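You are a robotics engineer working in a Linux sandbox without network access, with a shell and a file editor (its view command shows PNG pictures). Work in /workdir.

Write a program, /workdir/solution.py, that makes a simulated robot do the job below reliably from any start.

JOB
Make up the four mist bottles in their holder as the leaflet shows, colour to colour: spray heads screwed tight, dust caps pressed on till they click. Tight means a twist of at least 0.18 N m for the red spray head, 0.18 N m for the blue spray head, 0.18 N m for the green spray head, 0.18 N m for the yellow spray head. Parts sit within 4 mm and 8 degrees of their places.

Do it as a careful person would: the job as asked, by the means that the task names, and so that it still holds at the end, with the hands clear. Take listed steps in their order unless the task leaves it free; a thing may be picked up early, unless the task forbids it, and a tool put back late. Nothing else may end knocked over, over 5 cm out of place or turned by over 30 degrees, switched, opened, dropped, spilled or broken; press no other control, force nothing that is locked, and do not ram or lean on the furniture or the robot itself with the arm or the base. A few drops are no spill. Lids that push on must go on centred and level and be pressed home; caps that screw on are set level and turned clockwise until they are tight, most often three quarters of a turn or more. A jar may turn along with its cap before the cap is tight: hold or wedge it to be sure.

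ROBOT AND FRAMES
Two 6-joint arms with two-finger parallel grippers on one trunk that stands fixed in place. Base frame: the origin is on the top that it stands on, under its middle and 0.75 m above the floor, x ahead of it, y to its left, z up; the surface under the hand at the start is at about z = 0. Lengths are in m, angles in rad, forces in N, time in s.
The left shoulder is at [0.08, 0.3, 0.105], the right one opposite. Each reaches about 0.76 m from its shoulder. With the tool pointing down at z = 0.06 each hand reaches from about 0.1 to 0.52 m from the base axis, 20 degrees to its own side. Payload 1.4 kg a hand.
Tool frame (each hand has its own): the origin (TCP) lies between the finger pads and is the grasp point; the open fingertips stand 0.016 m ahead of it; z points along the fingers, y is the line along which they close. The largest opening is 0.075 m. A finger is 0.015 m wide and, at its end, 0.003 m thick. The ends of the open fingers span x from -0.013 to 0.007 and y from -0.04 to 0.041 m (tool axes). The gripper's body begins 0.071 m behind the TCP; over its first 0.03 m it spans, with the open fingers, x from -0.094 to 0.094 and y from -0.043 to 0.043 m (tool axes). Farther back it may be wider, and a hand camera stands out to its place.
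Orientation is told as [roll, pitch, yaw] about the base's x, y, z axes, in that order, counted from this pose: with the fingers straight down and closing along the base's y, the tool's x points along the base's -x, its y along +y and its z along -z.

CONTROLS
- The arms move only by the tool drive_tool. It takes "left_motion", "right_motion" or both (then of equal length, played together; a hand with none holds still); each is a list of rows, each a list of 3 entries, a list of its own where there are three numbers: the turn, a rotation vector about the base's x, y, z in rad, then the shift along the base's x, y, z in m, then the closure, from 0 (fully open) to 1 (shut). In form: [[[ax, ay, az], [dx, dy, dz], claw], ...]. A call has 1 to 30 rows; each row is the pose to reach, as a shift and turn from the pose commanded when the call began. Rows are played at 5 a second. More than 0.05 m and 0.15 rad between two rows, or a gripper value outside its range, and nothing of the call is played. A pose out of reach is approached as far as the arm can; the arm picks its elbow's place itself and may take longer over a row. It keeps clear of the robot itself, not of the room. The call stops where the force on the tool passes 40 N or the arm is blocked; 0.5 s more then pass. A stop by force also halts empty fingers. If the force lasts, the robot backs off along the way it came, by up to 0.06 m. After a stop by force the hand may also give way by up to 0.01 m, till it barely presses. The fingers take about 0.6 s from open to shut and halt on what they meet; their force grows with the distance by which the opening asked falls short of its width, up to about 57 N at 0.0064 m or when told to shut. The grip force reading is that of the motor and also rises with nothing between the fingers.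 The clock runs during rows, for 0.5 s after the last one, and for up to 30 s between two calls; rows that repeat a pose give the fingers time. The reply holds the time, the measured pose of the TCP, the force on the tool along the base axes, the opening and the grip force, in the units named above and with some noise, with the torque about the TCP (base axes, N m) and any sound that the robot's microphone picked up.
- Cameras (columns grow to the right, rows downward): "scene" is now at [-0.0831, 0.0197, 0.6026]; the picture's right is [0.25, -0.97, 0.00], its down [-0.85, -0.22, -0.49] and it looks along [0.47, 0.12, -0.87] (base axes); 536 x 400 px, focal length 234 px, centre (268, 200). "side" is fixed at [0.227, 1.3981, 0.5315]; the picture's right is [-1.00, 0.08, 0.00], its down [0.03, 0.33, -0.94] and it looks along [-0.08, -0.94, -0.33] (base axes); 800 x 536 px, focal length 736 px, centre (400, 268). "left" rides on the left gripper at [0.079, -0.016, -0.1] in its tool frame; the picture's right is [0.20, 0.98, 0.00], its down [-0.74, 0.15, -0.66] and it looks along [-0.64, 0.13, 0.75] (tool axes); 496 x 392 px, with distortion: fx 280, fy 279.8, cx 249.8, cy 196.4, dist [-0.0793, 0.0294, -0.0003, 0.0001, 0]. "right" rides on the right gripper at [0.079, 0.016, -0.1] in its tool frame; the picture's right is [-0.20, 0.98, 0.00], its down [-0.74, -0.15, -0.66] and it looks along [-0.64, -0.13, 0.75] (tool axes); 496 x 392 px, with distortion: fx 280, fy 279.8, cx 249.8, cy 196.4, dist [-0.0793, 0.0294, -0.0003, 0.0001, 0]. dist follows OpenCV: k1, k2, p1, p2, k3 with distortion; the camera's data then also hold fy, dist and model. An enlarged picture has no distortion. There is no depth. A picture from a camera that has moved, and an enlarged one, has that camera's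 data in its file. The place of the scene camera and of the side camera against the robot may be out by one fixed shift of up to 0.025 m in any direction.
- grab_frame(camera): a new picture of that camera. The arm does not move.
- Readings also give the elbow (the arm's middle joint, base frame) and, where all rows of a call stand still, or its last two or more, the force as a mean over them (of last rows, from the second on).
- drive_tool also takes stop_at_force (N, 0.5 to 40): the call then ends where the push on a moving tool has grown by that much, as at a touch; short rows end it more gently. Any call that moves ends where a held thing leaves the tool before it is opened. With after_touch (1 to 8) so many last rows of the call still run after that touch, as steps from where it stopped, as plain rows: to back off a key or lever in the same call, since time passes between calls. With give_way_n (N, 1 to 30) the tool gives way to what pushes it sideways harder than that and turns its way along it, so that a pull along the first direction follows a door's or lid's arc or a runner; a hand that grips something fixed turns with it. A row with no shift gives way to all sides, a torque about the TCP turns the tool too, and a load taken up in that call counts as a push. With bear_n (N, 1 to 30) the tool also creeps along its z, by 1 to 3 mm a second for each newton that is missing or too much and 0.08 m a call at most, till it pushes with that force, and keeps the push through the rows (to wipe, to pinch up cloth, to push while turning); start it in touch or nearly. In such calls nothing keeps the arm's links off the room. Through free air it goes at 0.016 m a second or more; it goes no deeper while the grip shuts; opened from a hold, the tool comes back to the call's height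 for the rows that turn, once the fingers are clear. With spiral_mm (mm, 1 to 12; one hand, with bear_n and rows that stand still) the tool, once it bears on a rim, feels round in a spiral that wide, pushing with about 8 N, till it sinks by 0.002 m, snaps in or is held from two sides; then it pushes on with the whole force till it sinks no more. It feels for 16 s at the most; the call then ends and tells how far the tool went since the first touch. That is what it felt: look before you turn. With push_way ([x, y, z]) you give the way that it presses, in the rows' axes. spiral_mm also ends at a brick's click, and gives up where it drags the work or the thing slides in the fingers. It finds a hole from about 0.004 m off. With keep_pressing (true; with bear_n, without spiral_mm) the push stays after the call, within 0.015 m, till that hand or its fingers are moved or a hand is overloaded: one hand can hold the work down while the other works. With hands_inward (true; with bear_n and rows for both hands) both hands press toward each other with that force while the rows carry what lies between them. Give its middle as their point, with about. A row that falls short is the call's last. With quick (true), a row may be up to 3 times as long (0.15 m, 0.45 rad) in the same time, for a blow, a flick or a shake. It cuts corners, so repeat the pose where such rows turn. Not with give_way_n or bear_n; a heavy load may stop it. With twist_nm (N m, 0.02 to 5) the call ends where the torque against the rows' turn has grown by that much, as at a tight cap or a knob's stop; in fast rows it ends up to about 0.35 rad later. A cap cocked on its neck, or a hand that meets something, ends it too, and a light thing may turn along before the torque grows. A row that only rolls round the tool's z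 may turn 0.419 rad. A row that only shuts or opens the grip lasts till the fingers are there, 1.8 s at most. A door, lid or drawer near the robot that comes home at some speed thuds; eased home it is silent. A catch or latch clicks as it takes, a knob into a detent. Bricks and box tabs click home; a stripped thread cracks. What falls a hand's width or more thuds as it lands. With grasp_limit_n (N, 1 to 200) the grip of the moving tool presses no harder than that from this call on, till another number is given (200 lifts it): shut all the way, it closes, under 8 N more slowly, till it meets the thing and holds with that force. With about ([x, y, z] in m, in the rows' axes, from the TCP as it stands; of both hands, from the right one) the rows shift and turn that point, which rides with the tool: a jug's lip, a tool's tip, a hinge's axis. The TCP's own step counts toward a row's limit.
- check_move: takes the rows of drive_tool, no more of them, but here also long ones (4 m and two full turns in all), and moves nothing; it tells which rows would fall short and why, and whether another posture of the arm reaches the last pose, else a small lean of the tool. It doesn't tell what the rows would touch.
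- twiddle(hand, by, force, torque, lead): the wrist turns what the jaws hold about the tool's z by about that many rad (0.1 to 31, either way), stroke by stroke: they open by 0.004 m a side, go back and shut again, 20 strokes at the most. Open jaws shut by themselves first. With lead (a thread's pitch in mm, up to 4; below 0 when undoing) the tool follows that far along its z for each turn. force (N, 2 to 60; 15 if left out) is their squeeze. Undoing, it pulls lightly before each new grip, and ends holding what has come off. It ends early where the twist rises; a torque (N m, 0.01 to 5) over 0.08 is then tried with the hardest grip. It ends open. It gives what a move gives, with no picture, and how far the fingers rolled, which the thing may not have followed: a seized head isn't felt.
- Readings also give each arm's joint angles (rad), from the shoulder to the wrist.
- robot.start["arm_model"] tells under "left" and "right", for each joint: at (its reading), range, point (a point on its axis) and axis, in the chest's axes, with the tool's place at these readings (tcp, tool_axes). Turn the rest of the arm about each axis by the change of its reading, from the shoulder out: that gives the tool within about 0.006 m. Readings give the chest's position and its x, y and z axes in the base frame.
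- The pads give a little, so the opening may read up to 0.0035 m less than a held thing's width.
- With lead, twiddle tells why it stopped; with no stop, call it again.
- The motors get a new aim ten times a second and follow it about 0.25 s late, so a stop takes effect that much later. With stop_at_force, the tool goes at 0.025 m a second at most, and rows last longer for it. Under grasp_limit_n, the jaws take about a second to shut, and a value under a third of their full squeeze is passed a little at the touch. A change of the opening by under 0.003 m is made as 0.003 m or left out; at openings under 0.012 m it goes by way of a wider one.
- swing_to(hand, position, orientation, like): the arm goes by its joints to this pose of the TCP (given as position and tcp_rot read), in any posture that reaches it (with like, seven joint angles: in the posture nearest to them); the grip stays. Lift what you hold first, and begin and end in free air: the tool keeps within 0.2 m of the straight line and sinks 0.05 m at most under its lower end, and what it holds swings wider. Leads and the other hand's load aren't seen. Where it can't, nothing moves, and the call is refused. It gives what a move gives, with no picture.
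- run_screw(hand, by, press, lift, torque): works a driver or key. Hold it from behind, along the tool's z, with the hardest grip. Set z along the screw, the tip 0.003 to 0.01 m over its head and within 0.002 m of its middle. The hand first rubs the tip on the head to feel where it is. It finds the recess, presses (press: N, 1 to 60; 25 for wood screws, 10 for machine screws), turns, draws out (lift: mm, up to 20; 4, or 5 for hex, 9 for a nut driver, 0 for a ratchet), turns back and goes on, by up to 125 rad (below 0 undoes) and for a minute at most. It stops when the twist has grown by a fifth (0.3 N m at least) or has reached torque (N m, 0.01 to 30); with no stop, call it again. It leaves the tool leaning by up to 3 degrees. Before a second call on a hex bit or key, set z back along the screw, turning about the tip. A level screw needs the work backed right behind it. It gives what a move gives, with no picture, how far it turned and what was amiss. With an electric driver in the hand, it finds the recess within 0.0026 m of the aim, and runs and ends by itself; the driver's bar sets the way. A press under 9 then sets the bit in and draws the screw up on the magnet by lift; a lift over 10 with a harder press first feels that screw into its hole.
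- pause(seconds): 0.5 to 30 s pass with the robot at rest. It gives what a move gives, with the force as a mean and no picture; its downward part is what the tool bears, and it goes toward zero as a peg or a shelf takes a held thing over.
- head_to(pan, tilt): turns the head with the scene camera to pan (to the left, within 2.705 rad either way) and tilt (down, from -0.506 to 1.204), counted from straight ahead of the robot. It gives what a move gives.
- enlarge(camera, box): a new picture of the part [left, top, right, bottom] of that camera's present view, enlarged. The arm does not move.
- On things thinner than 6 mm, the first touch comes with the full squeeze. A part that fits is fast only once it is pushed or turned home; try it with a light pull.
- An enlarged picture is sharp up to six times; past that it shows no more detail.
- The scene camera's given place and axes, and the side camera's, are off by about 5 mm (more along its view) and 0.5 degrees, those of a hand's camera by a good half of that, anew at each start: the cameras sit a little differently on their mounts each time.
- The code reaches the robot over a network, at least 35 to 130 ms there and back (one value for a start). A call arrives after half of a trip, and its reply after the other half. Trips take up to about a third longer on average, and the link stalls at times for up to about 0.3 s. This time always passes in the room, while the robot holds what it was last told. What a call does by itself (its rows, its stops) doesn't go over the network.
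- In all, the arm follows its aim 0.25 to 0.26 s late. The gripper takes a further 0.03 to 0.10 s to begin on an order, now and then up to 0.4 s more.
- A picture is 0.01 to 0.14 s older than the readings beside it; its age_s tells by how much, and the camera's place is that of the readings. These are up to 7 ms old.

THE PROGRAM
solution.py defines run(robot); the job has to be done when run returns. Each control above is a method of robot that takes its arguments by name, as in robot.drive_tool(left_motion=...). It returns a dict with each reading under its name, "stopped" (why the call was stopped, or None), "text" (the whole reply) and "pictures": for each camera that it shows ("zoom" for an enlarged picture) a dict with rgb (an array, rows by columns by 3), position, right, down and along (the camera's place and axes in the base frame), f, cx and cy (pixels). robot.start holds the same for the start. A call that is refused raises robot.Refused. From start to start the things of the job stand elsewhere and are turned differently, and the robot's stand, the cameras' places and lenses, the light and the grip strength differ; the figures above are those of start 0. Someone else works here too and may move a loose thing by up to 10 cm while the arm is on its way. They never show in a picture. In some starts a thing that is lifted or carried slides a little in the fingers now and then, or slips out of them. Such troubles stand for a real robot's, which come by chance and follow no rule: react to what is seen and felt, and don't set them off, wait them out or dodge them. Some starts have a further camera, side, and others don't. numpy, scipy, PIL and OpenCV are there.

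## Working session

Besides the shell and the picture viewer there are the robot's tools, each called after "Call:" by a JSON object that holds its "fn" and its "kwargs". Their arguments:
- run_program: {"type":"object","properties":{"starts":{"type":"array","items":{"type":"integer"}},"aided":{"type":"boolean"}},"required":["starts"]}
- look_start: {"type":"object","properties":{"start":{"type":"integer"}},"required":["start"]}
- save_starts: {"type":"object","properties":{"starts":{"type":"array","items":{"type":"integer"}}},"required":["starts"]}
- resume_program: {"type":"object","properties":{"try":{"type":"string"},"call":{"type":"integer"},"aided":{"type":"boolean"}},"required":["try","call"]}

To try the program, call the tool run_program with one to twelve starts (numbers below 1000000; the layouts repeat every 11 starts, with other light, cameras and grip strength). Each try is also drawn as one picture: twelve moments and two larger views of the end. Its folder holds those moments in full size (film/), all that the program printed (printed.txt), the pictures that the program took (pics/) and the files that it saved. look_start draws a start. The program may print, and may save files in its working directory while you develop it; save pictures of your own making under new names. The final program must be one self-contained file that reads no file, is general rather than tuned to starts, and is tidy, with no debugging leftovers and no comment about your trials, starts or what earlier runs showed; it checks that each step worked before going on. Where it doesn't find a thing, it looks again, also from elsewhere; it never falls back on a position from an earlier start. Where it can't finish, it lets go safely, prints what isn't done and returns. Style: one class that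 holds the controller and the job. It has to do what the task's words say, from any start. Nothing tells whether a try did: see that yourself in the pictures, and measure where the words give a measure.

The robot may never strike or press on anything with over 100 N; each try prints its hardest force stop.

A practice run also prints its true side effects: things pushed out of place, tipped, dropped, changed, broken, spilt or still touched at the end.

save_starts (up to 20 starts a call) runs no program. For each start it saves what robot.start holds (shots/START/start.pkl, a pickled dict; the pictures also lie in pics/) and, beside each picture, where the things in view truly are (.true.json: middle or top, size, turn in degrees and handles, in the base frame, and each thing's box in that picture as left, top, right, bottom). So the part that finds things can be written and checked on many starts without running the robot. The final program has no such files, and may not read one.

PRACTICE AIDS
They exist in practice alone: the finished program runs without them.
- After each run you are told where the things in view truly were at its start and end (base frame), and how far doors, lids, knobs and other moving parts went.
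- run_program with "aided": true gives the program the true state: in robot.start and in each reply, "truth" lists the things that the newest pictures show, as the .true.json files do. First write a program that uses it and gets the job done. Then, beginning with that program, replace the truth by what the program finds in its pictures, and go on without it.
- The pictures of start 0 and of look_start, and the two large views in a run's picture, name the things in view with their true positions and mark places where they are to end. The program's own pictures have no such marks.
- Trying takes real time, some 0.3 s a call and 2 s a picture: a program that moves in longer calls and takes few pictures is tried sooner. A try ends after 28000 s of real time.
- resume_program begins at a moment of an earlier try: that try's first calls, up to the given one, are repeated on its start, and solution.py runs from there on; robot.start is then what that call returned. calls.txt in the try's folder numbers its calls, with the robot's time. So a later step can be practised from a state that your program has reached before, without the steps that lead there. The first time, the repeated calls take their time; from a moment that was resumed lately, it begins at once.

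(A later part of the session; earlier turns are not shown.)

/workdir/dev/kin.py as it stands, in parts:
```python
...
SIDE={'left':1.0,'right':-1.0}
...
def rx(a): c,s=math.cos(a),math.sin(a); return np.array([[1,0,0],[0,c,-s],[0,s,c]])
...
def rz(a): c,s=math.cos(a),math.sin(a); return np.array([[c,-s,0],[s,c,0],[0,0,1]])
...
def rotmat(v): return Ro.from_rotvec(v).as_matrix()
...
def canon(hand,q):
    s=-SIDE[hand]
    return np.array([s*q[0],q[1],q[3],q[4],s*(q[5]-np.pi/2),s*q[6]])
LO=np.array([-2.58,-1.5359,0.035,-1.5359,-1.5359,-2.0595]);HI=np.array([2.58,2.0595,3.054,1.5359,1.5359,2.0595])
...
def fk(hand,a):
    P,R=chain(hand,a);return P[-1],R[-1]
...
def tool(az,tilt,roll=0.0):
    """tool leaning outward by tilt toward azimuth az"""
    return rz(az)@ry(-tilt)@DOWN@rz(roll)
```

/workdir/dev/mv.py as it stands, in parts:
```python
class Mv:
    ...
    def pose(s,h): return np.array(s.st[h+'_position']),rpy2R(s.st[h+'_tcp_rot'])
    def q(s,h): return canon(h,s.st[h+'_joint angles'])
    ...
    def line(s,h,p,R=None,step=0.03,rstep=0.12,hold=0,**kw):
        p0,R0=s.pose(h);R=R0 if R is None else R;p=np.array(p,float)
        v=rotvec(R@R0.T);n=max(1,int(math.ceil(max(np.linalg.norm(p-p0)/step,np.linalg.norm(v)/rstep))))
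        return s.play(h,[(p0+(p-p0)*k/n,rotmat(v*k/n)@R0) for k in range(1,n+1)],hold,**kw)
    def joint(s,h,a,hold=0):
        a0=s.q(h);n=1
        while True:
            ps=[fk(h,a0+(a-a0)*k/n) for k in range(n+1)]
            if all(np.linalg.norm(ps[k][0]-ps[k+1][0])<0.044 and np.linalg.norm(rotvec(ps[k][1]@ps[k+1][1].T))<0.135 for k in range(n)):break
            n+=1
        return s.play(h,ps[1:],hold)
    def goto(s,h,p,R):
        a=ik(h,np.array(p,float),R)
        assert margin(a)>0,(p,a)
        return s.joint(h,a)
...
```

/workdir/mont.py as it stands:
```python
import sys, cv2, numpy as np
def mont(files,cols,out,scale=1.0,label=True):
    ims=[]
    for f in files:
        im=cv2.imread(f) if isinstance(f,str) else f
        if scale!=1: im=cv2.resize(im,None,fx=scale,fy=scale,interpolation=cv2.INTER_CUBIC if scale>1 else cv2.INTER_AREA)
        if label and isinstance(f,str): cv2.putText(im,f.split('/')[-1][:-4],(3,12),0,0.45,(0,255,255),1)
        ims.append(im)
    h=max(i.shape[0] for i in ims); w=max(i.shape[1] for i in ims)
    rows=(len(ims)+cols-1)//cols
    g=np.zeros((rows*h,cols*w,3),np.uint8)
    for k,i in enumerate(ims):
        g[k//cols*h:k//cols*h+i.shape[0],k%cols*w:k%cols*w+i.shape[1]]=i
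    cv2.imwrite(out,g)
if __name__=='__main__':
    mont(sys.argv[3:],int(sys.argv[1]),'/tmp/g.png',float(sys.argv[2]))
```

Call:
{"fn": "run_program", "kwargs": {"starts": [4]}}

```text
start 4: the program ran to its end; ended at 34 s after 43 calls; force stops 0; side effects: none; picture: runs/004_start4/film.png
truly, at the start (base frame, m): bottle holder middle [0.274, 0.053, 0.02], turned -89.0 degrees; red mist bottle middle [0.236, 0.256, 0.068], turned 88.0 degrees; dip tube middle [0.359, -0.231, 0.077], turned -92.0 degrees; blue mist bottle middle [0.406, 0.037, 0.068], turned 10.0 degrees; dip tube middle [0.357, -0.279, 0.077], turned -92.0 degrees; green mist bottle middle [0.188, 0.425, 0.068], turned -2.0 degrees; dip tube middle [0.356, -0.327, 0.077], turned -92.0 degrees; yellow mist bottle middle [0.138, 0.102, 0.068], turned 103.0 degrees; dip tube middle [0.355, -0.375, 0.077], turned -92.0 degrees; red spray head middle [0.367, -0.142, 0.013], turned -163.0 degrees; red dust cap middle [0.246, -0.158, 0.012], turned -141.0 degrees; blue spray head middle [0.461, -0.207, 0.013], turned -106.0 degrees; blue dust cap middle [0.044, -0.141, 0.012], turned 169.0 degrees; green spray head middle [0.144, 0.029, 0.013], turned -70.0 degrees; green dust cap middle [0.166, -0.341, 0.012], turned 113.0 degrees; yellow spray head middle [0.412, -0.055, 0.013], turned -74.0 degrees
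truly, at the end (base frame, m): bottle holder middle [0.274, 0.053, 0.02], turned -89.0 degrees; red mist bottle middle [0.236, 0.256, 0.068], turned 88.0 degrees; dip tube middle [0.359, -0.231, 0.077], turned -92.0 degrees; blue mist bottle middle [0.406, 0.037, 0.068], turned 10.0 degrees; dip tube middle [0.357, -0.279, 0.077], turned -92.0 degrees; green mist bottle middle [0.188, 0.425, 0.068], turned -2.0 degrees; dip tube middle [0.356, -0.327, 0.077], turned -92.0 degrees; yellow mist bottle middle [0.138, 0.102, 0.068], turned 103.0 degrees; dip tube middle [0.355, -0.375, 0.077], turned -92.0 degrees; red spray head middle [0.367, -0.142, 0.013], turned -163.0 degrees; red dust cap middle [0.246, -0.158, 0.012], turned -141.0 degrees; blue spray head middle [0.461, -0.207, 0.013], turned -106.0 degrees; blue dust cap middle [0.044, -0.141, 0.012], turned 169.0 degrees; green spray head middle [0.144, 0.029, 0.013], turned -70.0 degrees; green dust cap middle [0.166, -0.341, 0.012], turned 113.0 degrees; yellow spray head middle [0.412, -0.055, 0.013], turned -74.0 degrees
3] deg [ 0.05 -0.06  0.03] F [-0.6, 1.4, -0.1] T [-0.03, -0.01, -0.02] gap 0.0749 0.0
step 2 1 t 20.1 err mm [-0.7  0.2  3. ] deg [-0.   -0.11 -0.  ] F [-1.1, 0.1, -1.4] T [-0.04, -0.01, -0.04] gap 0.0749 0.1
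step 2 1 t 20.9 err mm [0.2 0.1 2.9] deg [-0.05 -0.17 -0.03] F [-0.6, -0.4, -1.6] T [0.0, -0.05, 0.0] gap 0.0749 0.1
step 2 -1 t 21.6 err mm [ 0.  -0.2 -0.5] deg [ 0.    0.11 -0.  ] F [0.3, 0.7, -0.5] T [-0.02, 0.01, -0.02] gap 0.0749 0.0
step 2 -1 t 22.6 err mm [-0.3  0.4 -2.9] deg [-0.    0.29  0.06] F [1.1, 0.8, 0.0] T [0.0, 0.01, -0.03] gap 0.0749 0.0
step 2 -1 t 23.4 err mm [-0.5 -0.3 -2.6] deg [-0.    0.17 -0.06] F [2.5, 1.4, 3.5] T [0.02, 0.1, -0.06] gap 0.0749 0.2
step 2 -1 t 24.2 err mm [ 0.3  0.8 -2.5] deg [ 0.   -0.    0.23] F [1.8, -0.9, 3.7] T [-0.02, 0.08, 0.06] gap 0.0749 0.0
rot 0 1 t 25.0 err mm [ 0.3 -0.2 -0.5] deg [ 1.26 -0.01 -0.23] F [-1.2, 0.9, -2.9] T [-0.09, -0.02, -0.01] gap 0.0749 0.0
rot 0 1 t 25.8 err mm [ 0.  -0.1  0.1] deg [ 1.06 -0.02  0.18] F [0.0, 0.2, 0.3] T [-0.02, 0.01, 0.02] gap 0.0749 0.0
rot 0 -1 t 26.5 err mm [-0.3 -1.  -0.3] deg [-0.86 -0.22 -0.07] F [-1.5, -0.7, -1.6] T [0.0, -0.01, 0.06] gap 0.0749 0.0
rot 0 -1 t 27.3 err mm [0.1 0.4 0.2] deg [-0.9   0.06  0.19] F [-0.6, 0.2, -0.7] T [0.01, 0.0, 0.02] gap 0.0749 0.0
rot 1 1 t 28.1 err mm [0.6 0.2 0.7] deg [-0.46  0.69  0.15] F [-1.1, -0.3, -0.8] T [0.01, -0.04, 0.0] gap 0.0749 0.0
rot 1 1 t 28.9 err mm [-0.2  0.2  0. ] deg [ 0.09  1.2  -0.06] F [-1.8, -0.9, -2.9] T [0.02, -0.06, 0.0] gap 0.0749 0.1
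rot 1 -1 t 29.6 err mm [ 0.1 -0.6  0.6] deg [ 0.   -0.8  -0.06] F [1.0, -1.4, 1.3] T [0.02, 0.04, 0.0] gap 0.0749 0.0
rot 1 -1 t 30.4 err mm [-1.   0.1 -0.3] deg [ 0.1  -0.63 -0.06] F [1.0, -0.5, 1.0] T [-0.01, 0.05, 0.05] gap 0.0749 0.0
rot 2 1 t 31.2 err mm [0.1 0.1 0. ] deg [-0.1   0.06  0.92] F [0.3, 0.6, 0.6] T [0.0, 0.01, -0.03] gap 0.0749 0.0
rot 2 1 t 32.0 err mm [0.  0.4 0. ] deg [ 0.   -0.06  1.09] F [1.4, 1.3, 1.0] T [-0.03, -0.01, -0.05] gap 0.0749 0.0
rot 2 -1 t 32.8 err mm [ 0.6  0.5 -0.4] deg [ 0.01 -0.17 -0.57] F [2.7, -0.2, 3.4] T [0.03, 0.1, 0.07] gap 0.0749 0.0
rot 2 -1 t 33.5 err mm [-0.2 -0.5  0.3] deg [ 0.25 -0.11 -1.07] F [0.5, -1.0, 0.8] T [-0.02, 0.04, 0.04] gap 0.0749 0.0
taken 0.608436107635498
left hand would fall short: row 1 (row 1: joint 4 at its end (1 is at the shoulder); short by 0.001 m and 0.297 rad; no clear posture reaches the last pose from here; it does with the tool turned by [0.367, -0.367, -0.035] rad about the base axes)
```

```bash
cd /workdir; d=$(ls -d runs/* | tail -1); cat $d/printed.txt; ls $d/pics
```

```text
time_s: 1.4
left_position: [0.3309, 0.2996, 0.2214]
left_tcp_rot: [-0.004, -0.501, 0.003]
left_force: [1.4, -0.7, 1.1]
left_wrist_torque: [0.0, 0.03, -0.01]
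left_finger_gap: 0.0749
left_finger_force: 0.1
left_joint angles: [0.0, -0.234, 0.0, 1.676, 1.199, 1.571, 0.003]
left_elbow: [0.0191, 0.2999, 0.362]
right_position: [0.3986, -0.2995, 0.121]
right_tcp_rot: [0.005, 0.019, 0.0]
right_force: [0.0, 0.0, 0.0]
right_wrist_torque: [-0.04, 0.01, 0.06]
right_finger_gap: 0.0749
right_finger_force: 0.2
right_joint angles: [0.0, 0.454, 0.0, 1.286, 1.422, 1.566, 0.0]
right_elbow: [0.1959, -0.3, 0.342]
left joints allow a turn about the tool's z of: [2.094, -2.094]
chest position: [0.0001, 0.0, 0.105]
chest axes: [[1.0, 0.0, 0.0], [0.0, 1.0, 0.0], [0.0, 0.0, 1.0]]
head pan, tilt: [0.099, 1.066]
dict_keys([]) 0.6623561382293701
first t 1.4 err mm [ 0.9 -0.4  1.4] deg [-0.2  -0.06  0.06] F [1.4, -0.7, 1.1] T [0.0, 0.03, -0.01] gap 0.0749 0.1
again t 2.2 err mm [-1.5  0.3 -2.5] deg [0.25 0.46 0.14] F [1.3, -0.1, 0.7] T [0.0, 0.01, 0.03] gap 0.0749 0.1
again t 3.0 err mm [-0.4 -0.2 -1. ] deg [-0.1   0.11 -0.34] F [-1.6, 0.4, -2.6] T [-0.02, 0.08, -0.03] gap 0.0749 0.1
again t 3.8 err mm [0.4 0.1 0.9] deg [-0.1  -0.23 -0.06] F [-0.3, -0.2, 0.3] T [0.01, -0.01, -0.01] gap 0.0749 0.0
time_s: 5.3
left_position: [0.3304, 0.3001, 0.221]
left_tcp_rot: [-0.002, -0.504, 0.0]
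left_force: [-0.4, -0.3, -0.9]
left_mean force: [-0.37, 0.0, -0.87]
left_wrist_torque: [0.02, 0.02, 0.01]
left_finger_gap: 0.0749
left_finger_force: 0.2
left_joint angles: [-0.002, -0.239, 0.0, 1.681, 1.196, 1.569, 0.0]
left_elbow: [0.0182, 0.3, 0.362]
right_position: [0.3986, -0.2995, 0.121]
right_tcp_rot: [0.005, 0.019, 0.0]
right_force: [0.3, -0.6, 0.1]
right_mean force: [0.02, -0.16, -0.15]
right_wrist_torque: [0.01, -0.03, -0.04]
right_finger_gap: 0.0749
right_finger_force: 0.0
right_joint angles: [0.0, 0.454, 0.0, 1.286, 1.422, 1.566, 0.0]
right_elbow: [0.1959, -0.3, 0.342]
chest position: [0.0001, 0.0, 0.105]
chest axes: [[1.0, 0.0, 0.0], [0.0, 1.0, 0.0], [0.0, 0.0, 1.0]]
head pan, tilt: [0.099, 1.066]
pause t 5.3 err mm [0.4 0.1 1. ] deg [-0.1  -0.23 -0.06] F [-0.4, -0.3, -0.9] T [0.02, 0.02, 0.01] gap 0.0749 0.2
step 0 1 t 6.1 err mm [1.6 0.  0.3] deg [0. 0. 0.] F [-0.5, 0.2, -1.8] T [-0.01, 0.04, -0.02] gap 0.0749 0.0
step 0 1 t 6.9 err mm [1.8 0.8 0.1] deg [-0.    0.11  0.11] F [-1.5, -0.7, -3.8] T [-0.01, -0.04, 0.01] gap 0.0749 0.0
step 0 1 t 7.7 err mm [ 1.  -0.8 -0.8] deg [-0.    0.06 -0.  ] F [-0.6, 0.3, 0.1] T [-0.01, -0.02, 0.0] gap 0.0749 0.1
step 0 1 t 8.4 err mm [ 1.8 -0.2 -0.3] deg [-0.    0.11 -0.11] F [-1.1, -0.1, -0.4] T [0.03, 0.0, -0.03] gap 0.0749 0.0
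step 0 -1 t 9.2 err mm [-0.3  0.9  0. ] deg [ 0.   -0.    0.11] F [0.6, -0.6, 0.0] T [0.0, -0.02, 0.02] gap 0.0749 0.0
step 0 -1 t 10.0 err mm [-0.5 -0.9  1. ] deg [ 0.   -0.23 -0.11] F [1.1, 1.0, 0.8] T [0.02, -0.01, -0.02] gap 0.0749 0.1
step 0 -1 t 10.8 err mm [-0.9  0.3  0.9] deg [ 0.   -0.29  0.11] F [0.3, -0.4, 0.6] T [-0.05, 0.01, 0.02] gap 0.0749 0.1
step 0 -1 t 11.5 err mm [-2.3  0.  -1.1] deg [-0.    0.23 -0.  ] F [-1.8, -0.9, -1.7] T [0.02, -0.07, 0.0] gap 0.0749 0.1
step 1 1 t 12.3 err mm [0.1 1.  0. ] deg [ 0.05 -0.11  0.14] F [-0.2, -0.7, -0.7] T [0.0, 0.02, -0.02] gap 0.0749 0.1
step 1 1 t 13.1 err mm [-0.1  2.1  0.1] deg [0.05 0.   0.09] F [0.8, -0.5, -0.1] T [0.02, -0.02, 0.04] gap 0.0749 0.0
step 1 1 t 13.8 err mm [-0.1  1.9  0.1] deg [-0.   -0.    0.11] F [0.4, -0.4, -0.7] T [-0.02, 0.01, -0.01] gap 0.0749 0.1
step 1 1 t 14.6 err mm [-0.1  2.2 -0.3] deg [0. 0. 0.] F [1.6, -1.0, 0.8] T [0.01, 0.04, 0.04] gap 0.0749 0.0
step 1 -1 t 15.4 err mm [ 0.1 -0.6  0. ] deg [ 0.    0.   -0.11] F [1.0, 0.6, 0.6] T [0.04, 0.01, 0.01] gap 0.0749 0.0
step 1 -1 t 16.2 err mm [ 0.  -1.3  0.1] deg [-0.   -0.   -0.11] F [-0.1, -0.3, 1.3] T [-0.01, 0.02, -0.01] gap 0.0749 0.1
step 1 -1 t 17.0 err mm [ 0.1 -3.3  0. ] deg [-0.2  -0.   -0.17] F [0.8, 0.8, 1.0] T [-0.02, 0.0, -0.01] gap 0.0749 0.1
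step 1 -1 t 17.8 err mm [ 0.  -1.9 -0.1] deg [-0.    0.06 -0.11] F [-0.2, -0.1, -0.2] T [0.0, 0.02, 0.01] gap 0.0749 0.0
step 2 1 t 18.5 err mm [-0.4 -0.3  0.5] deg [0. 0. 0.] F [-0.5, 0.0, -2.9] T [-0.02, -0.08, -0.05] gap 0.0749 0.0
step 2 1 t 19.3 err mm [-0.5 -0.1  2.3] deg [ 0.05 -0.06  0.03] F [-0.6, 1.4, -0.1] T [-0.03, -0.01, -0.02] gap 0.0749 0.0
step 2 1 t 20.1 err mm [-0.7  0.2  3. ] deg [-0.   -0.11 -0.  ] F [-1.1, 0.1, -1.4] T [-0.04, -0.01, -0.04] gap 0.0749 0.1
step 2 1 t 20.9 err mm [0.2 0.1 2.9] deg [-0.05 -0.17 -0.03] F [-0.6, -0.4, -1.6] T [0.0, -0.05, 0.0] gap 0.0749 0.1
step 2 -1 t 21.6 err mm [ 0.  -0.2 -0.5] deg [ 0.    0.11 -0.  ] F [0.3, 0.7, -0.5] T [-0.02, 0.01, -0.02] gap 0.0749 0.0
step 2 -1 t 22.6 err mm [-0.3  0.4 -2.9] deg [-0.    0.29  0.06] F [1.1, 0.8, 0.0] T [0.0, 0.01, -0.03] gap 0.0749 0.0
step 2 -1 t 23.4 err mm [-0.5 -0.3 -2.6] deg [-0.    0.17 -0.06] F [2.5, 1.4, 3.5] T [0.02, 0.1, -0.06] gap 0.0749 0.2
step 2 -1 t 24.2 err mm [ 0.3  0.8 -2.5] deg [ 0.   -0.    0.23] F [1.8, -0.9, 3.7] T [-0.02, 0.08, 0.06] gap 0.0749 0.0
rot 0 1 t 25.0 err mm [ 0.3 -0.2 -0.5] deg [ 1.26 -0.01 -0.23] F [-1.2, 0.9, -2.9] T [-0.09, -0.02, -0.01] gap 0.0749 0.0
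rot 0 1 t 25.8 err mm [ 0.  -0.1  0.1] deg [ 1.06 -0.02  0.18] F [0.0, 0.2, 0.3] T [-0.02, 0.01, 0.02] gap 0.0749 0.0
rot 0 -1 t 26.5 err mm [-0.3 -1.  -0.3] deg [-0.86 -0.22 -0.07] F [-1.5, -0.7, -1.6] T [0.0, -0.01, 0.06] gap 0.0749 0.0
rot 0 -1 t 27.3 err mm [0.1 0.4 0.2] deg [-0.9   0.06  0.19] F [-0.6, 0.2, -0.7] T [0.01, 0.0, 0.02] gap 0.0749 0.0
rot 1 1 t 28.1 err mm [0.6 0.2 0.7] deg [-0.46  0.69  0.15] F [-1.1, -0.3, -0.8] T [0.01, -0.04, 0.0] gap 0.0749 0.0
rot 1 1 t 28.9 err mm [-0.2  0.2  0. ] deg [ 0.09  1.2  -0.06] F [-1.8, -0.9, -2.9] T [0.02, -0.06, 0.0] gap 0.0749 0.1
rot 1 -1 t 29.6 err mm [ 0.1 -0.6  0.6] deg [ 0.   -0.8  -0.06] F [1.0, -1.4, 1.3] T [0.02, 0.04, 0.0] gap 0.0749 0.0
rot 1 -1 t 30.4 err mm [-1.   0.1 -0.3] deg [ 0.1  -0.63 -0.06] F [1.0, -0.5, 1.0] T [-0.01, 0.05, 0.05] gap 0.0749 0.0
rot 2 1 t 31.2 err mm [0.1 0.1 0. ] deg [-0.1   0.06  0.92] F [0.3, 0.6, 0.6] T [0.0, 0.01, -0.03] gap 0.0749 0.0
rot 2 1 t 32.0 err mm [0.  0.4 0. ] deg [ 0.   -0.06  1.09] F [1.4, 1.3, 1.0] T [-0.03, -0.01, -0.05] gap 0.0749 0.0
rot 2 -1 t 32.8 err mm [ 0.6  0.5 -0.4] deg [ 0.01 -0.17 -0.57] F [2.7, -0.2, 3.4] T [0.03, 0.1, 0.07] gap 0.0749 0.0
rot 2 -1 t 33.5 err mm [-0.2 -0.5  0.3] deg [ 0.25 -0.11 -1.07] F [0.5, -1.0, 0.8] T [-0.02, 0.04, 0.04] gap 0.0749 0.0
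taken 0.608436107635498
left hand would fall short: row 1 (row 1: joint 4 at its end (1 is at the shoulder); short by 0.001 m and 0.297 rad; no clear posture reaches the last pose from here; it does with the tool turned by [0.367, -0.367, -0.035] rad about the base axes)
000_left.json
000_left.png
000_right.json
000_right.png
000_scene.json
000_scene.png
000_side.json
000_side.png
048_left.json
048_left.png
```

```bash
cd /workdir/dev; cat > e2.py <<'E'
CAM={'left':(np.array([0.079,-0.016,-0.1]),np.array([-0.64,0.13,0.75])),'right':(np.array([0.079,0.016,-0.1]),np.array([-0.64,-0.13,0.75]))}
GP=np.array([[0,0.04,0.016],[0,-0.04,0.016]]+[[x,y,z] for x in(-0.094,0.1) for y in(-0.06,0.06) for z in(-0.07,-0.12)])
def clear(h,a,zmin=0.165):
    p,R=fk(h,a);G=p+GP@R.T
    return G[:,2].min()>zmin and G[:,0].max()<0.5 and (G[:,1]*SIDE[h]).min()>-0.08 and (np.hypot(G[:,0],G[:,1]).min()>0.13)
def run(robot):
    np.set_printoptions(precision=4,suppress=True,linewidth=150)
    m=Mv(robot);rng=np.random.default_rng(1);out=[]
    T={t['name']:t for t in robot.start['truth']}
    c=np.array(T['bottle holder']['centre'])
    for h in SIDE:
        m.line(h,m.pose(h)[0]+[-0.02,0,0.06],tool(0,0.35));m.goto(h,[0.3,0.36*SIDE[h],0.3],tool(0.3*SIDE[h],0.8))
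    for pan in (0.1,):
        for box in ([120,120,400,330],[150,0,370,165],[300,100,520,265]):
            r=robot.enlarge(camera='scene',box=box);out.append(('scene',dict(m.st,pictures=None),r['pictures']['zoom'],r['truth']))
    for h in SIDE:
        home=m.q(h);cand=[]
        while len(cand)<26:
            a=rng.uniform(LO+0.05,HI-0.05);a[0]=rng.uniform(-1.3,0.4)*SIDE[h];a[4]*=0.7
            p,R=fk(h,a);cp=p+R@CAM[h][0];al=R@CAM[h][1];d=c-cp;n=np.linalg.norm(d)
            if n>0.42 or p[2]>0.33 or d@al/n<math.cos(0.5) or (R.T@d)[0]/(R.T@d)[2]<-0.75 or not clear(h,a,0.175):continue
            cand.append(a)
        while cand:
            a0=m.q(h)
            ok=[k for k in range(len(cand)) if all(clear(h,a0+(cand[k]-a0)*t) for t in np.linspace(0.05,1,20))]
            if not ok:
                if np.abs(a0-home).max()<0.05:break
                m.joint(h,home);continue
            k=min(ok,key=lambda k:np.abs(cand[k]-a0).max());a=cand.pop(k)
            m.joint(h,a,hold=1);r=robot.grab_frame(camera=h)
            out.append((h,dict(m.st,pictures=None),r['pictures'][h],r['truth']))
        m.joint(h,home)
    pickle.dump(out,open('views.pkl','wb'))
E
cat kin.py mv.py e2.py > ../solution.py
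```

```text
(no output)
```

Call:
{"fn": "run_program", "kwargs": {"starts": [4], "aided": true}}

```text
start 4: the program ran to its end; ended at 126 s after 115 calls; force stops 0; side effects: none; picture: runs/005_start4/film.png
truly, at the start (base frame, m): bottle holder middle [0.274, 0.053, 0.02], turned -89.0 degrees; red mist bottle middle [0.236, 0.256, 0.068], turned 88.0 degrees; dip tube middle [0.359, -0.231, 0.077], turned -92.0 degrees; blue mist bottle middle [0.406, 0.037, 0.068], turned 10.0 degrees; dip tube middle [0.357, -0.279, 0.077], turned -92.0 degrees; green mist bottle middle [0.188, 0.425, 0.068], turned -2.0 degrees; dip tube middle [0.356, -0.327, 0.077], turned -92.0 degrees; yellow mist bottle middle [0.138, 0.102, 0.068], turned 103.0 degrees; dip tube middle [0.355, -0.375, 0.077], turned -92.0 degrees; red spray head middle [0.367, -0.142, 0.013], turned -163.0 degrees; red dust cap middle [0.246, -0.158, 0.012], turned -141.0 degrees; blue spray head middle [0.461, -0.207, 0.013], turned -106.0 degrees; blue dust cap middle [0.044, -0.141, 0.012], turned 169.0 degrees; green spray head middle [0.144, 0.029, 0.013], turned -70.0 degrees; green dust cap middle [0.166, -0.341, 0.012], turned 113.0 degrees; yellow spray head middle [0.412, -0.055, 0.013], turned -74.0 degrees
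truly, at the end (base frame, m): bottle holder middle [0.274, 0.053, 0.02], turned -89.0 degrees; red mist bottle middle [0.236, 0.256, 0.068], turned 88.0 degrees; dip tube middle [0.359, -0.231, 0.077], turned -92.0 degrees; blue mist bottle middle [0.406, 0.037, 0.068], turned 10.0 degrees; dip tube middle [0.357, -0.279, 0.077], turned -92.0 degrees; green mist bottle middle [0.188, 0.425, 0.068], turned -2.0 degrees; dip tube middle [0.356, -0.327, 0.077], turned -92.0 degrees; yellow mist bottle middle [0.138, 0.102, 0.068], turned 103.0 degrees; dip tube middle [0.355, -0.375, 0.077], turned -92.0 degrees; red spray head middle [0.367, -0.142, 0.013], turned -163.0 degrees; red dust cap middle [0.246, -0.158, 0.012], turned -141.0 degrees; blue spray head middle [0.461, -0.207, 0.013], turned -106.0 degrees; blue dust cap middle [0.044, -0.141, 0.012], turned 169.0 degrees; green spray head middle [0.144, 0.029, 0.013], turned -70.0 degrees; green dust cap middle [0.166, -0.341, 0.012], turned 113.0 degrees; yellow spray head middle [0.412, -0.055, 0.013], turned -74.0 degrees
```

```bash
cd /workdir; d=$(ls -d runs/* | tail -1); ls $d; python3 mont.py 7 0.5 $(ls $d/pics/*left.png $d/pics/*right.png| head -56)
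```

```text
calls.txt
film
film.png
pics
printed.txt
solution.py
views.pkl
```

View /tmp/g.png

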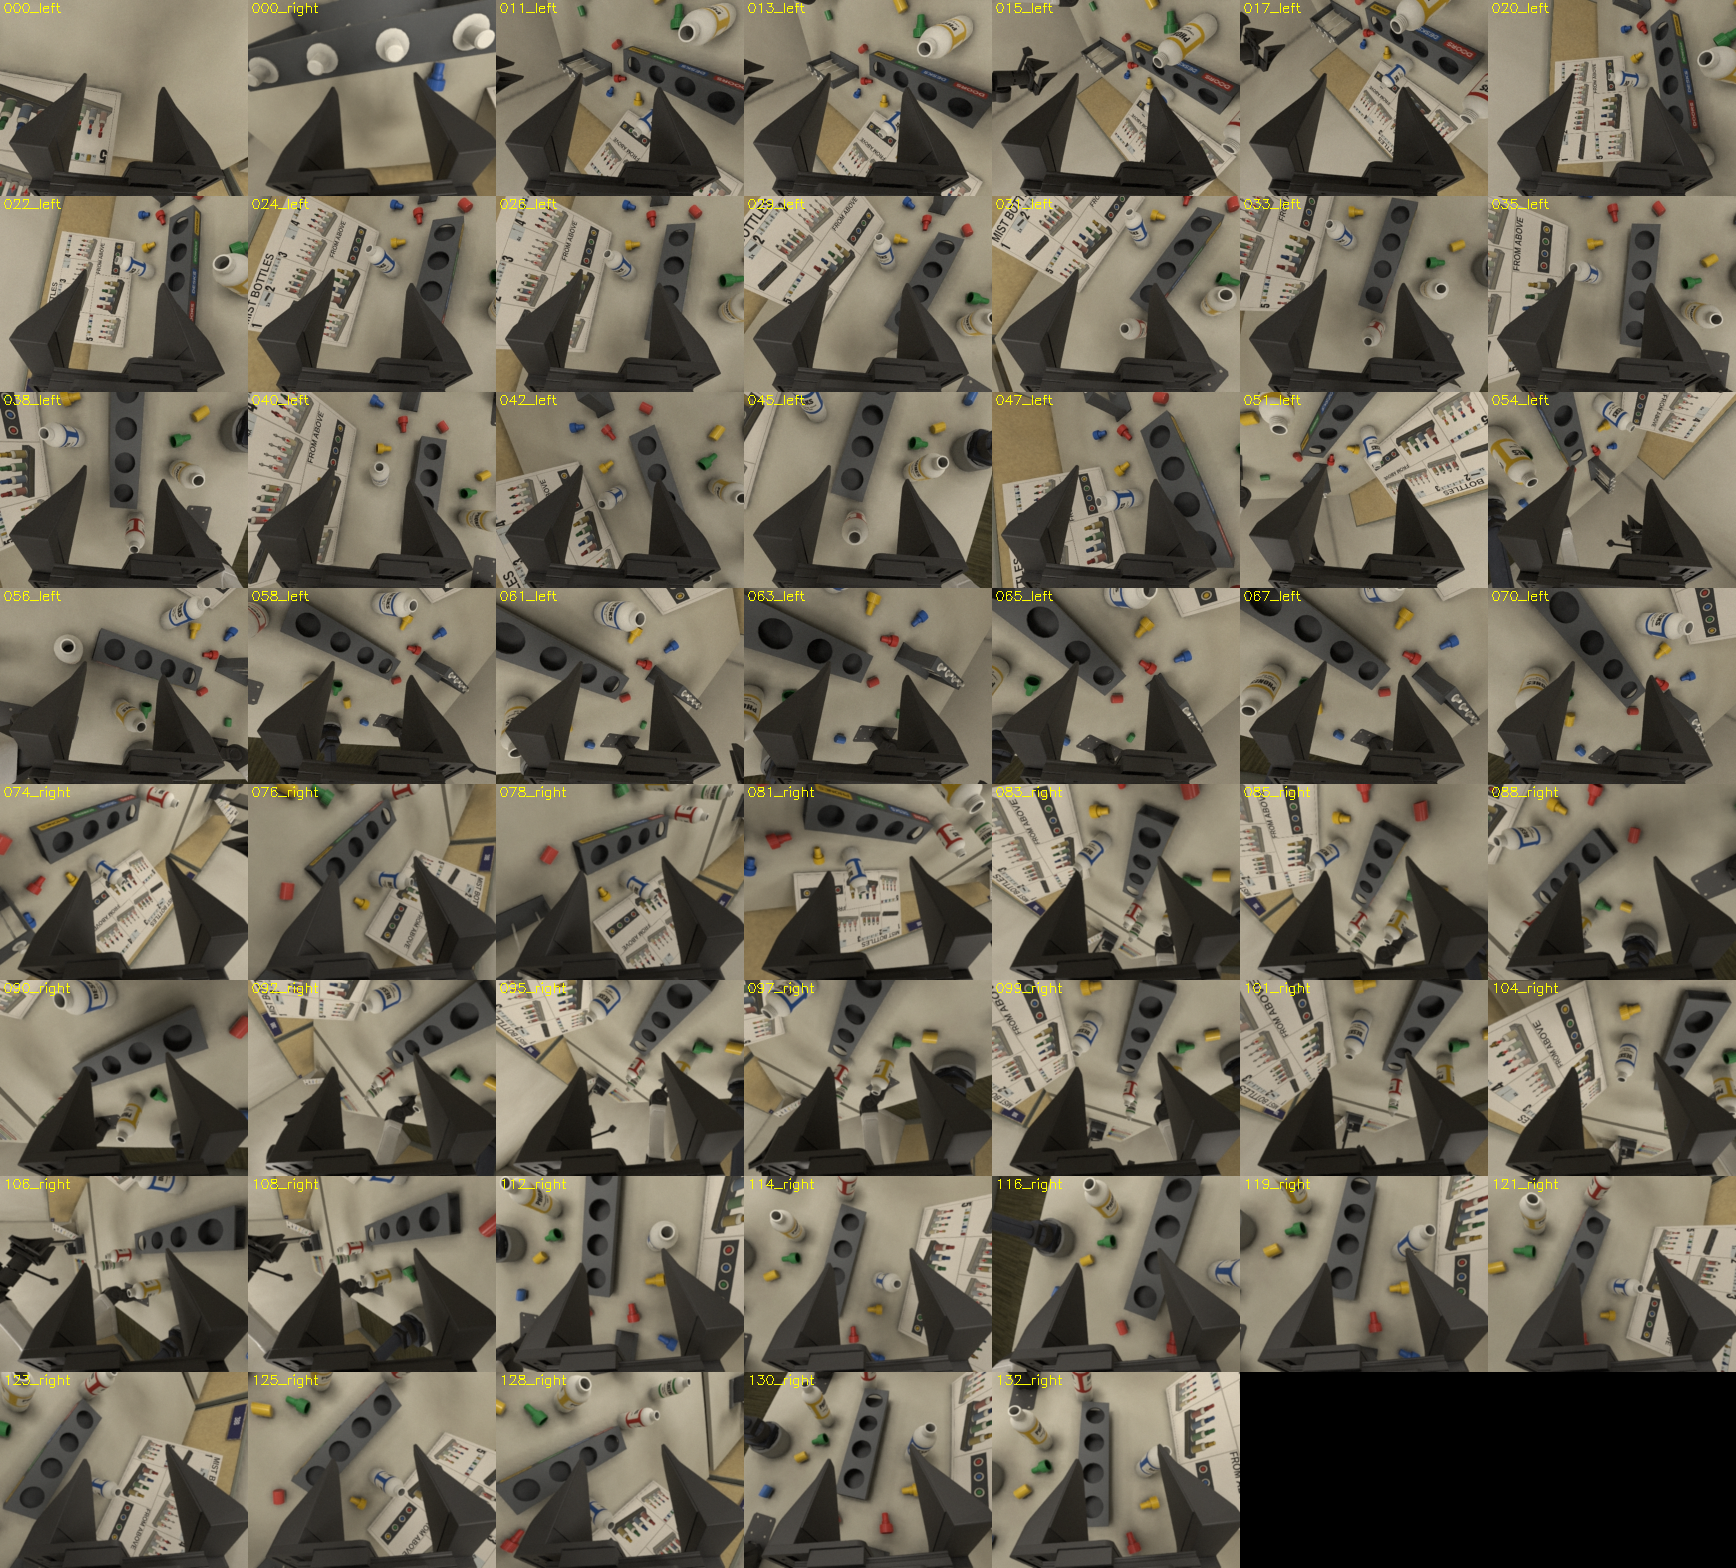

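```bash
cd /workdir/dev; cat > boxfit.py <<'E'
from kin import *
from scipy.optimize import least_squares
np.set_printoptions(precision=4,suppress=True,linewidth=170)
def camR(p): 
    R=np.array([p['right'],p['down'],p['along']]).T;U,_,V=np.linalg.svd(R);return U@V
def proj(p,C,R,X):
    c=(X-C)@R;x=c[:,:2]/c[:,2:]
    if 'dist' in p:
        k1,k2,p1,p2,k3=p['dist'];r2=np.minimum((x*x).sum(1),3.0);f=1+k1*r2+k2*r2*r2
        x=np.stack([x[:,0]*f+2*p1*x[:,0]*x[:,1]+p2*(r2+2*x[:,0]**2),x[:,1]*f+p1*(r2+2*x[:,1]**2)+2*p2*x[:,0]*x[:,1]],1)
    return x*[p['f'],p.get('fy',p['f'])]+[p['cx'],p['cy']]
PROF={'head':[(0.015,-0.022),(0.015,-0.004),(0.009,0.0),(0.009,0.006),(0.007,0.006),(0.007,0.022)],
 'cap':[(0.0118,-0.015),(0.0115,0.015)],'bottle':[(0.021,-0.0675),(0.023,-0.064),(0.023,0.036),(0.012,0.052),(0.012,0.0675)],
 'tube':[(0.002,-0.066),(0.0105,0.05),(0.0105,0.052),(0.0045,0.066)]}
def pts(t):
    k=t['name'].split()[-1];c=np.array(t['centre']);y=np.radians(t['yaw'])
    if k=='holder':
        return c+np.array([[a,b,d] for a in(-.156,.156) for b in(-.036,.036) for d in(-.02,.019)])@rz(y).T
    R=rz(y)@rx(np.radians(t['tilt']));a=np.linspace(0,2*np.pi,24,endpoint=False)
    return c+np.array([[r*np.cos(b),r*np.sin(b),z] for r,z in PROF[k] for b in a])@R.T
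def fitview(p,truth):
    C0=np.array(p['position']);R0=camR(p);H,W=p['rgb'].shape[:2]
    obs=[(pts(t),np.array(t['box'],float)) for t in truth if 'box' in t and t['box'][0]>2 and t['box'][1]>2 and t['box'][2]<W-2 and t['box'][3]<H-2]
    def res(x):
        C=C0+x[:3];R=rotmat(x[3:])@R0;o=[]
        for X,b in obs:
            u=proj(p,C,R,X);o+=list(np.r_[u.min(0),u.max(0)]-b)
        return np.array(o)
    if len(obs)<4:return None
    s=least_squares(res,np.zeros(6),loss='soft_l1',f_scale=1.0)
    return s.x,np.median(np.abs(s.fun)),len(obs),s.fun
if __name__=='__main__':
    V=pickle.load(open('../runs/005_start4/views.pkl','rb'))
    for h,st,p,truth in V:
        o=fitview(p,truth)
        if o is None: print(h,'few');continue
        x,r,n,fun=o
        if h=='scene': print(h,x[:3]*1e3,np.degrees(x[3:]),r,n);print(np.round(fun.reshape(-1,4),1).tolist());continue
        a=canon(h,st[h+'_joint angles']);P,R=fk(h,a)
        dt=x[:3]+(rotmat(x[3:])-np.eye(3))@(P-p['position'])
        print(h[0],np.round(a,1),'dTCP',np.round(dt*1e3,1),'rot',np.round(np.degrees(x[3:]),1),'tool',np.round(np.degrees(R.T@x[3:]),1),round(r,2),n)
E
python3 boxfit.py
```

```text
scene few
scene few
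scene few
left few
left few
left few
left few
left few
left few
left few
left few
left few
left few
left few
left few
left few
left few
left few
left few
left few
left few
left few
left few
left few
left few
left few
left few
left few
left few
right few
right few
right few
right few
right few
right few
right few
right few
right few
right few
right few
right few
right few
right few
right few
right few
right few
right few
right few
right few
right few
right few
right few
right few
right few
right few
```

```bash
cd /workdir/dev; python3 - <<'E'
import pickle
V=pickle.load(open('../runs/005_start4/views.pkl','rb'))
print(V[5][3][:3]); print(len(V[5][3]), len(V[0][3])); print(V[5][2].keys())
E
ls ../runs/005_start4/pics | head -20
```

```text
[{'name': 'bottle holder', 'centre': [0.274, 0.053, 0.02], 'size': [0.312, 0.072, 0.039], 'yaw': -89.0, 'tilt': 0, 'foot_top_z': [0.0, 0.039]}, {'name': 'red mist bottle', 'centre': [0.236, 0.256, 0.068], 'size': [0.047, 0.046, 0.135], 'yaw': 88.0, 'tilt': 0, 'foot_top_z': [0.0, 0.135]}, {'name': 'dip tube', 'centre': [0.359, -0.231, 0.077], 'size': [0.021, 0.021, 0.132], 'yaw': -92.0, 'tilt': 0, 'foot_top_z': [0.011, 0.143]}]
16 16
dict_keys(['position', 'right', 'down', 'along', 'f', 'cx', 'cy', 'fy', 'dist', 'model', 'age_s', 'rgb'])
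000_left.json
000_left.png
000_right.json
000_right.png
000_scene.json
000_scene.png
000_side.json
000_side.png
006_zoom.json
006_zoom.png
007_zoom.json
007_zoom.png
008_zoom.json
008_zoom.png
011_left.json
011_left.png
013_left.json
013_left.png
015_left.json
015_left.png
```

```bash
cd /workdir/dev; cat > blobfit.py <<'E'
from boxfit import *
def classes(rgb):
    hsv=cv2.cvtColor(rgb,cv2.COLOR_RGB2HSV).astype(float);H=hsv[...,0]*2;S=hsv[...,1]/255;V=hsv[...,2]
    return {'red':((H<18)|(H>340))&(S>0.45)&(V>30),'yellow':(H>32)&(H<60)&(S>0.62)&(V>50),'green':(H>85)&(H<165)&(S>0.35)&(V>20),'blue':(H>190)&(H<240)&(S>0.3)&(V>25)}
def silh(p,C,R,t):
    u=proj(p,C,R,pts(t)).reshape(-1,24,2);lo=u.reshape(-1,2).min(0)-2;k=8
    sz=((u.reshape(-1,2).max(0)-lo+3)*k).astype(int)
    if sz.max()>3000: return None
    m=np.zeros((sz[1],sz[0]),np.uint8)
    for i in range(len(u)-1):
        cv2.fillConvexPoly(m,cv2.convexHull(((np.vstack([u[i],u[i+1]])-lo)*k).astype(np.int32)),1)
    M=cv2.moments(m);return np.array([M['m10'],M['m01']])/M['m00']/k+lo,M['m00']/k/k
def fitblobs(p,truth,x0=None):
    C0=np.array(p['position']);R0=camR(p);cl=classes(p['rgb']);B={}
    for c,m in cl.items():
        n,l,st,cen=cv2.connectedComponentsWithStats(m.astype(np.uint8));B[c]=[(cen[i],st[i,4]) for i in range(1,n) if st[i,4]>25]
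    T=[t for t in truth if t['name'].split()[-1] in('head','cap') and ((np.array(t['centre'])-C0)@R0)[2]>0.05]
    S=[(t,silh(p,C0,R0,t)) for t in T];S=[(t,s) for t,s in S if s is not None and -40<s[0][0]<540 and -40<s[0][1]<430]
    cand=[(i,b[0]) for i,(t,s) in enumerate(S) for b in B[t['name'].split()[0]] if np.linalg.norm(b[0]-s[0])<45 and 0.75<b[1]/s[1]<1.3]
    best=[]
    for i,b in cand:
        d=b-S[i][1][0];g={}
        for j,c in cand:
            if np.linalg.norm(c-S[j][1][0]-d)<14:g[j]=c
        if len(g)>len(best):best=g
    if len(best)<3:return None
    X=np.array([S[j][0]['centre'] for j in best]);off=np.array([S[j][1][0] for j in best])-proj(p,C0,R0,X)
    return X,np.array(list(best.values()))-off+0.5
if __name__=='__main__':
    import sys
    V=pickle.load(open('../runs/005_start4/views.pkl','rb'));D=[]
    for h,st,p,truth in V:
        if h=='scene':continue
        o=fitblobs(p,truth)
        if o is None: continue
        X,U=o;C0=np.array(p['position']);R0=camR(p)
        s=least_squares(lambda x:np.r_[(proj(p,C0+x[:3],rotmat(x[3:])@R0,X)-U).ravel(),x[:3]*30],np.zeros(6),loss='soft_l1');x=s.x
        a=canon(h,st[h+'_joint angles']);P,R=fk(h,a)
        dt=x[:3]+(rotmat(x[3:])-np.eye(3))@(P-p['position'])
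        D.append((h,a,st,p,X,U))
        print(h[0],np.round(a,1),'dTCP',np.round(dt*1e3,0),'rot',np.round(np.degrees(x[3:]),1),'tool',np.round(np.degrees(R.T@x[3:]),1),round(np.abs(s.fun).mean(),2),len(X))
    pickle.dump(D,open('D.pkl','wb'))
E
python3 blobfit.py
```

```text
l [-0.5 -0.4  1.8  1.3  0.7 -0.4] dTCP [-6. -0.  4.] rot [-2.1 -0.8  1.5] tool [ 1.7 -2.  -0.4] 0.04 4
l [-0.5 -0.5  1.9  1.3  0.6 -0.4] dTCP [-2.  1.  5.] rot [-2.4 -0.4  1. ] tool [ 2.1 -1.5 -0.3] 0.15 5
l [-0.7 -1.   2.1  1.2  0.5 -0.5] dTCP [-5. -0. 11.] rot [-4.  -0.2  2.6] tool [ 2.3 -3.6 -2.2] 0.09 5
l [-0.6 -1.1  2.1  1.2  0.4 -0.5] dTCP [-7.  1.  9.] rot [-4.3 -0.9  0.3] tool [ 3.5 -2.4 -1.3] 0.08 3
l [ 0.1 -1.1  2.4  1.   1.  -1.1] dTCP [-14.   0.  10.] rot [-1.6 -2.  -0.8] tool [2.3 0.9 1. ] 0.14 3
l [ 0.2 -1.2  2.5  0.9  1.  -1.4] dTCP [-11.   3.  11.] rot [-1.5 -2.3  0.4] tool [2.7 0.4 0.7] 0.13 3
l [-0.  -0.8  2.4  0.7  0.8 -1.8] dTCP [-8.  3. 10.] rot [-1.9 -1.6  0.8] tool [ 2.4  1.1 -0.2] 0.12 4
l [-0.1 -0.6  2.2  0.8  0.7 -1.8] dTCP [-7.  3.  9.] rot [-1.9 -1.6  1.1] tool [ 2.5  1.1 -0.3] 0.12 4
l [ 0.1 -0.7  2.2  0.9  0.8 -2. ] dTCP [-8.  3. 12.] rot [-1.5 -1.8  0.7] tool [ 1.8  1.6 -0.1] 0.13 4
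l [ 0.1 -1.   2.2  1.1  0.5 -2. ] dTCP [-0.  0. 17.] rot [-1.3 -1.8  0.3] tool [ 1.6  1.6 -0.3] 0.11 3
l [-0.4 -0.2  1.8  1.1  0.5 -1.9] dTCP [-3.  5.  5.] rot [-3.1 -1.3  1.4] tool [ 2.6  2.4 -0.9] 0.14 3
l [-0.2  0.2  1.3  1.3  0.7 -1.8] dTCP [-2.  1.  9.] rot [-1.4 -1.1  1.1] tool [ 1.7  1.2 -0.2] 0.16 4
l [-0.6  0.2  1.2  1.5  0.4 -1.6] dTCP [-5.  0.  3.] rot [-3.1 -1.1  1.8] tool [ 3.4  1.1 -1.1] 0.19 5
l [-0.4 -0.4  2.1  0.6  0.6 -1.4] dTCP [-8.  1.  9.] rot [-2.5 -0.7  1.2] tool [ 2.7  0.1 -0.8] 0.12 4
l [-1.  -0.6  1.8  1.4 -0.3  0.3] dTCP [-8. -5.  3.] rot [-4.3 -0.2  1.3] tool [ 0.3 -3.2 -3.2] 0.16 4
l [-1.1 -0.9  2.1  1.2 -0.4  1. ] dTCP [-9. -2.  7.] rot [-5.3  0.2  0.6] tool [-2.4 -3.  -3.7] 0.18 4
l [-1.3 -0.7  2.1  1.5 -0.6  1.8] dTCP [-7.  2.  0.] rot [-5.7  0.1  1.3] tool [-3.7 -0.4 -4.4] 0.14 3
l [-0.9 -0.3  1.6  1.4 -0.1  1.9] dTCP [-10.  -2.   4.] rot [-3.6 -1.2  2.1] tool [-3.2  0.5 -2.8] 0.09 4
l [-0.9 -0.2  1.8  1.1 -0.2  1.8] dTCP [-8. -2.  3.] rot [-3.9 -0.8  1.7] tool [-3.2 -0.  -2.9] 0.08 4
l [-1.1 -0.1  1.7  1.  -0.3  1.8] dTCP [-10.  -4.   4.] rot [-3.6 -0.2  1.9] tool [-2.6  0.  -3.1] 0.12 5
l [-1.   0.2  1.3  1.4 -0.3  1.5] dTCP [-10.  -3.  -2.] rot [-4.2 -0.7  1.8] tool [-3.1 -1.4 -3.1] 0.18 5
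l [-1.   0.2  1.3  1.5 -0.2  1.6] dTCP [-9. -4. -0.] rot [-3.6 -0.9  2.3] tool [-2.9 -0.5 -3.2] 0.14 5
l [-1.2 -0.1  1.7  1.4 -0.4  1.3] dTCP [-12.  -4.  -1.] rot [-3.9 -0.8  2.4] tool [-2.3 -1.2 -3.8] 0.2 5
r [ 0.2 -0.3  2.   1.2 -1.   0.5] dTCP [  3.   3. -12.] rot [-1.4  2.2 -0.6] tool [1.5 0.5 2.2] 0.06 3
r [ 1.2 -0.4  1.9  1.4  0.4 -1.4] dTCP [ 7. -2. -5.] rot [-3.9  0.2 -0.8] tool [-3.4  1.8 -0.8] 0.42 4
r [ 0.4  0.4  1.2  1.4 -0.6  1.8] dTCP [-3. -3. -9.] rot [-2.1  1.4 -0.5] tool [ 1.2 -1.6  1.5] 0.08 3
r [ 0.7  0.2  1.2  1.3 -0.6  1.8] dTCP [ -2.   1. -20.] rot [-3.3  0.4 -1.4] tool [ 1.2 -3.2  1.3] 0.15 3
r [ 0.3 -0.   1.9  1.  -0.9  1.5] dTCP [ -1.   7. -13.] rot [-3.5  1.7 -1.1] tool [ 1.7 -2.9  2.2] 0.15 3
r [ 0.7  0.2  1.3  1.3 -0.5  1.2] dTCP [  1.   1. -18.] rot [-3.9  0.4 -1.2] tool [ 3.2 -2.1  1.6] 0.15 3
r [ 0.4 -0.2  2.   0.7 -0.8  2. ] dTCP [ -1.   5. -17.] rot [-3.1  1.  -1.5] tool [ 0.4 -3.2  1.4] 0.13 3
```

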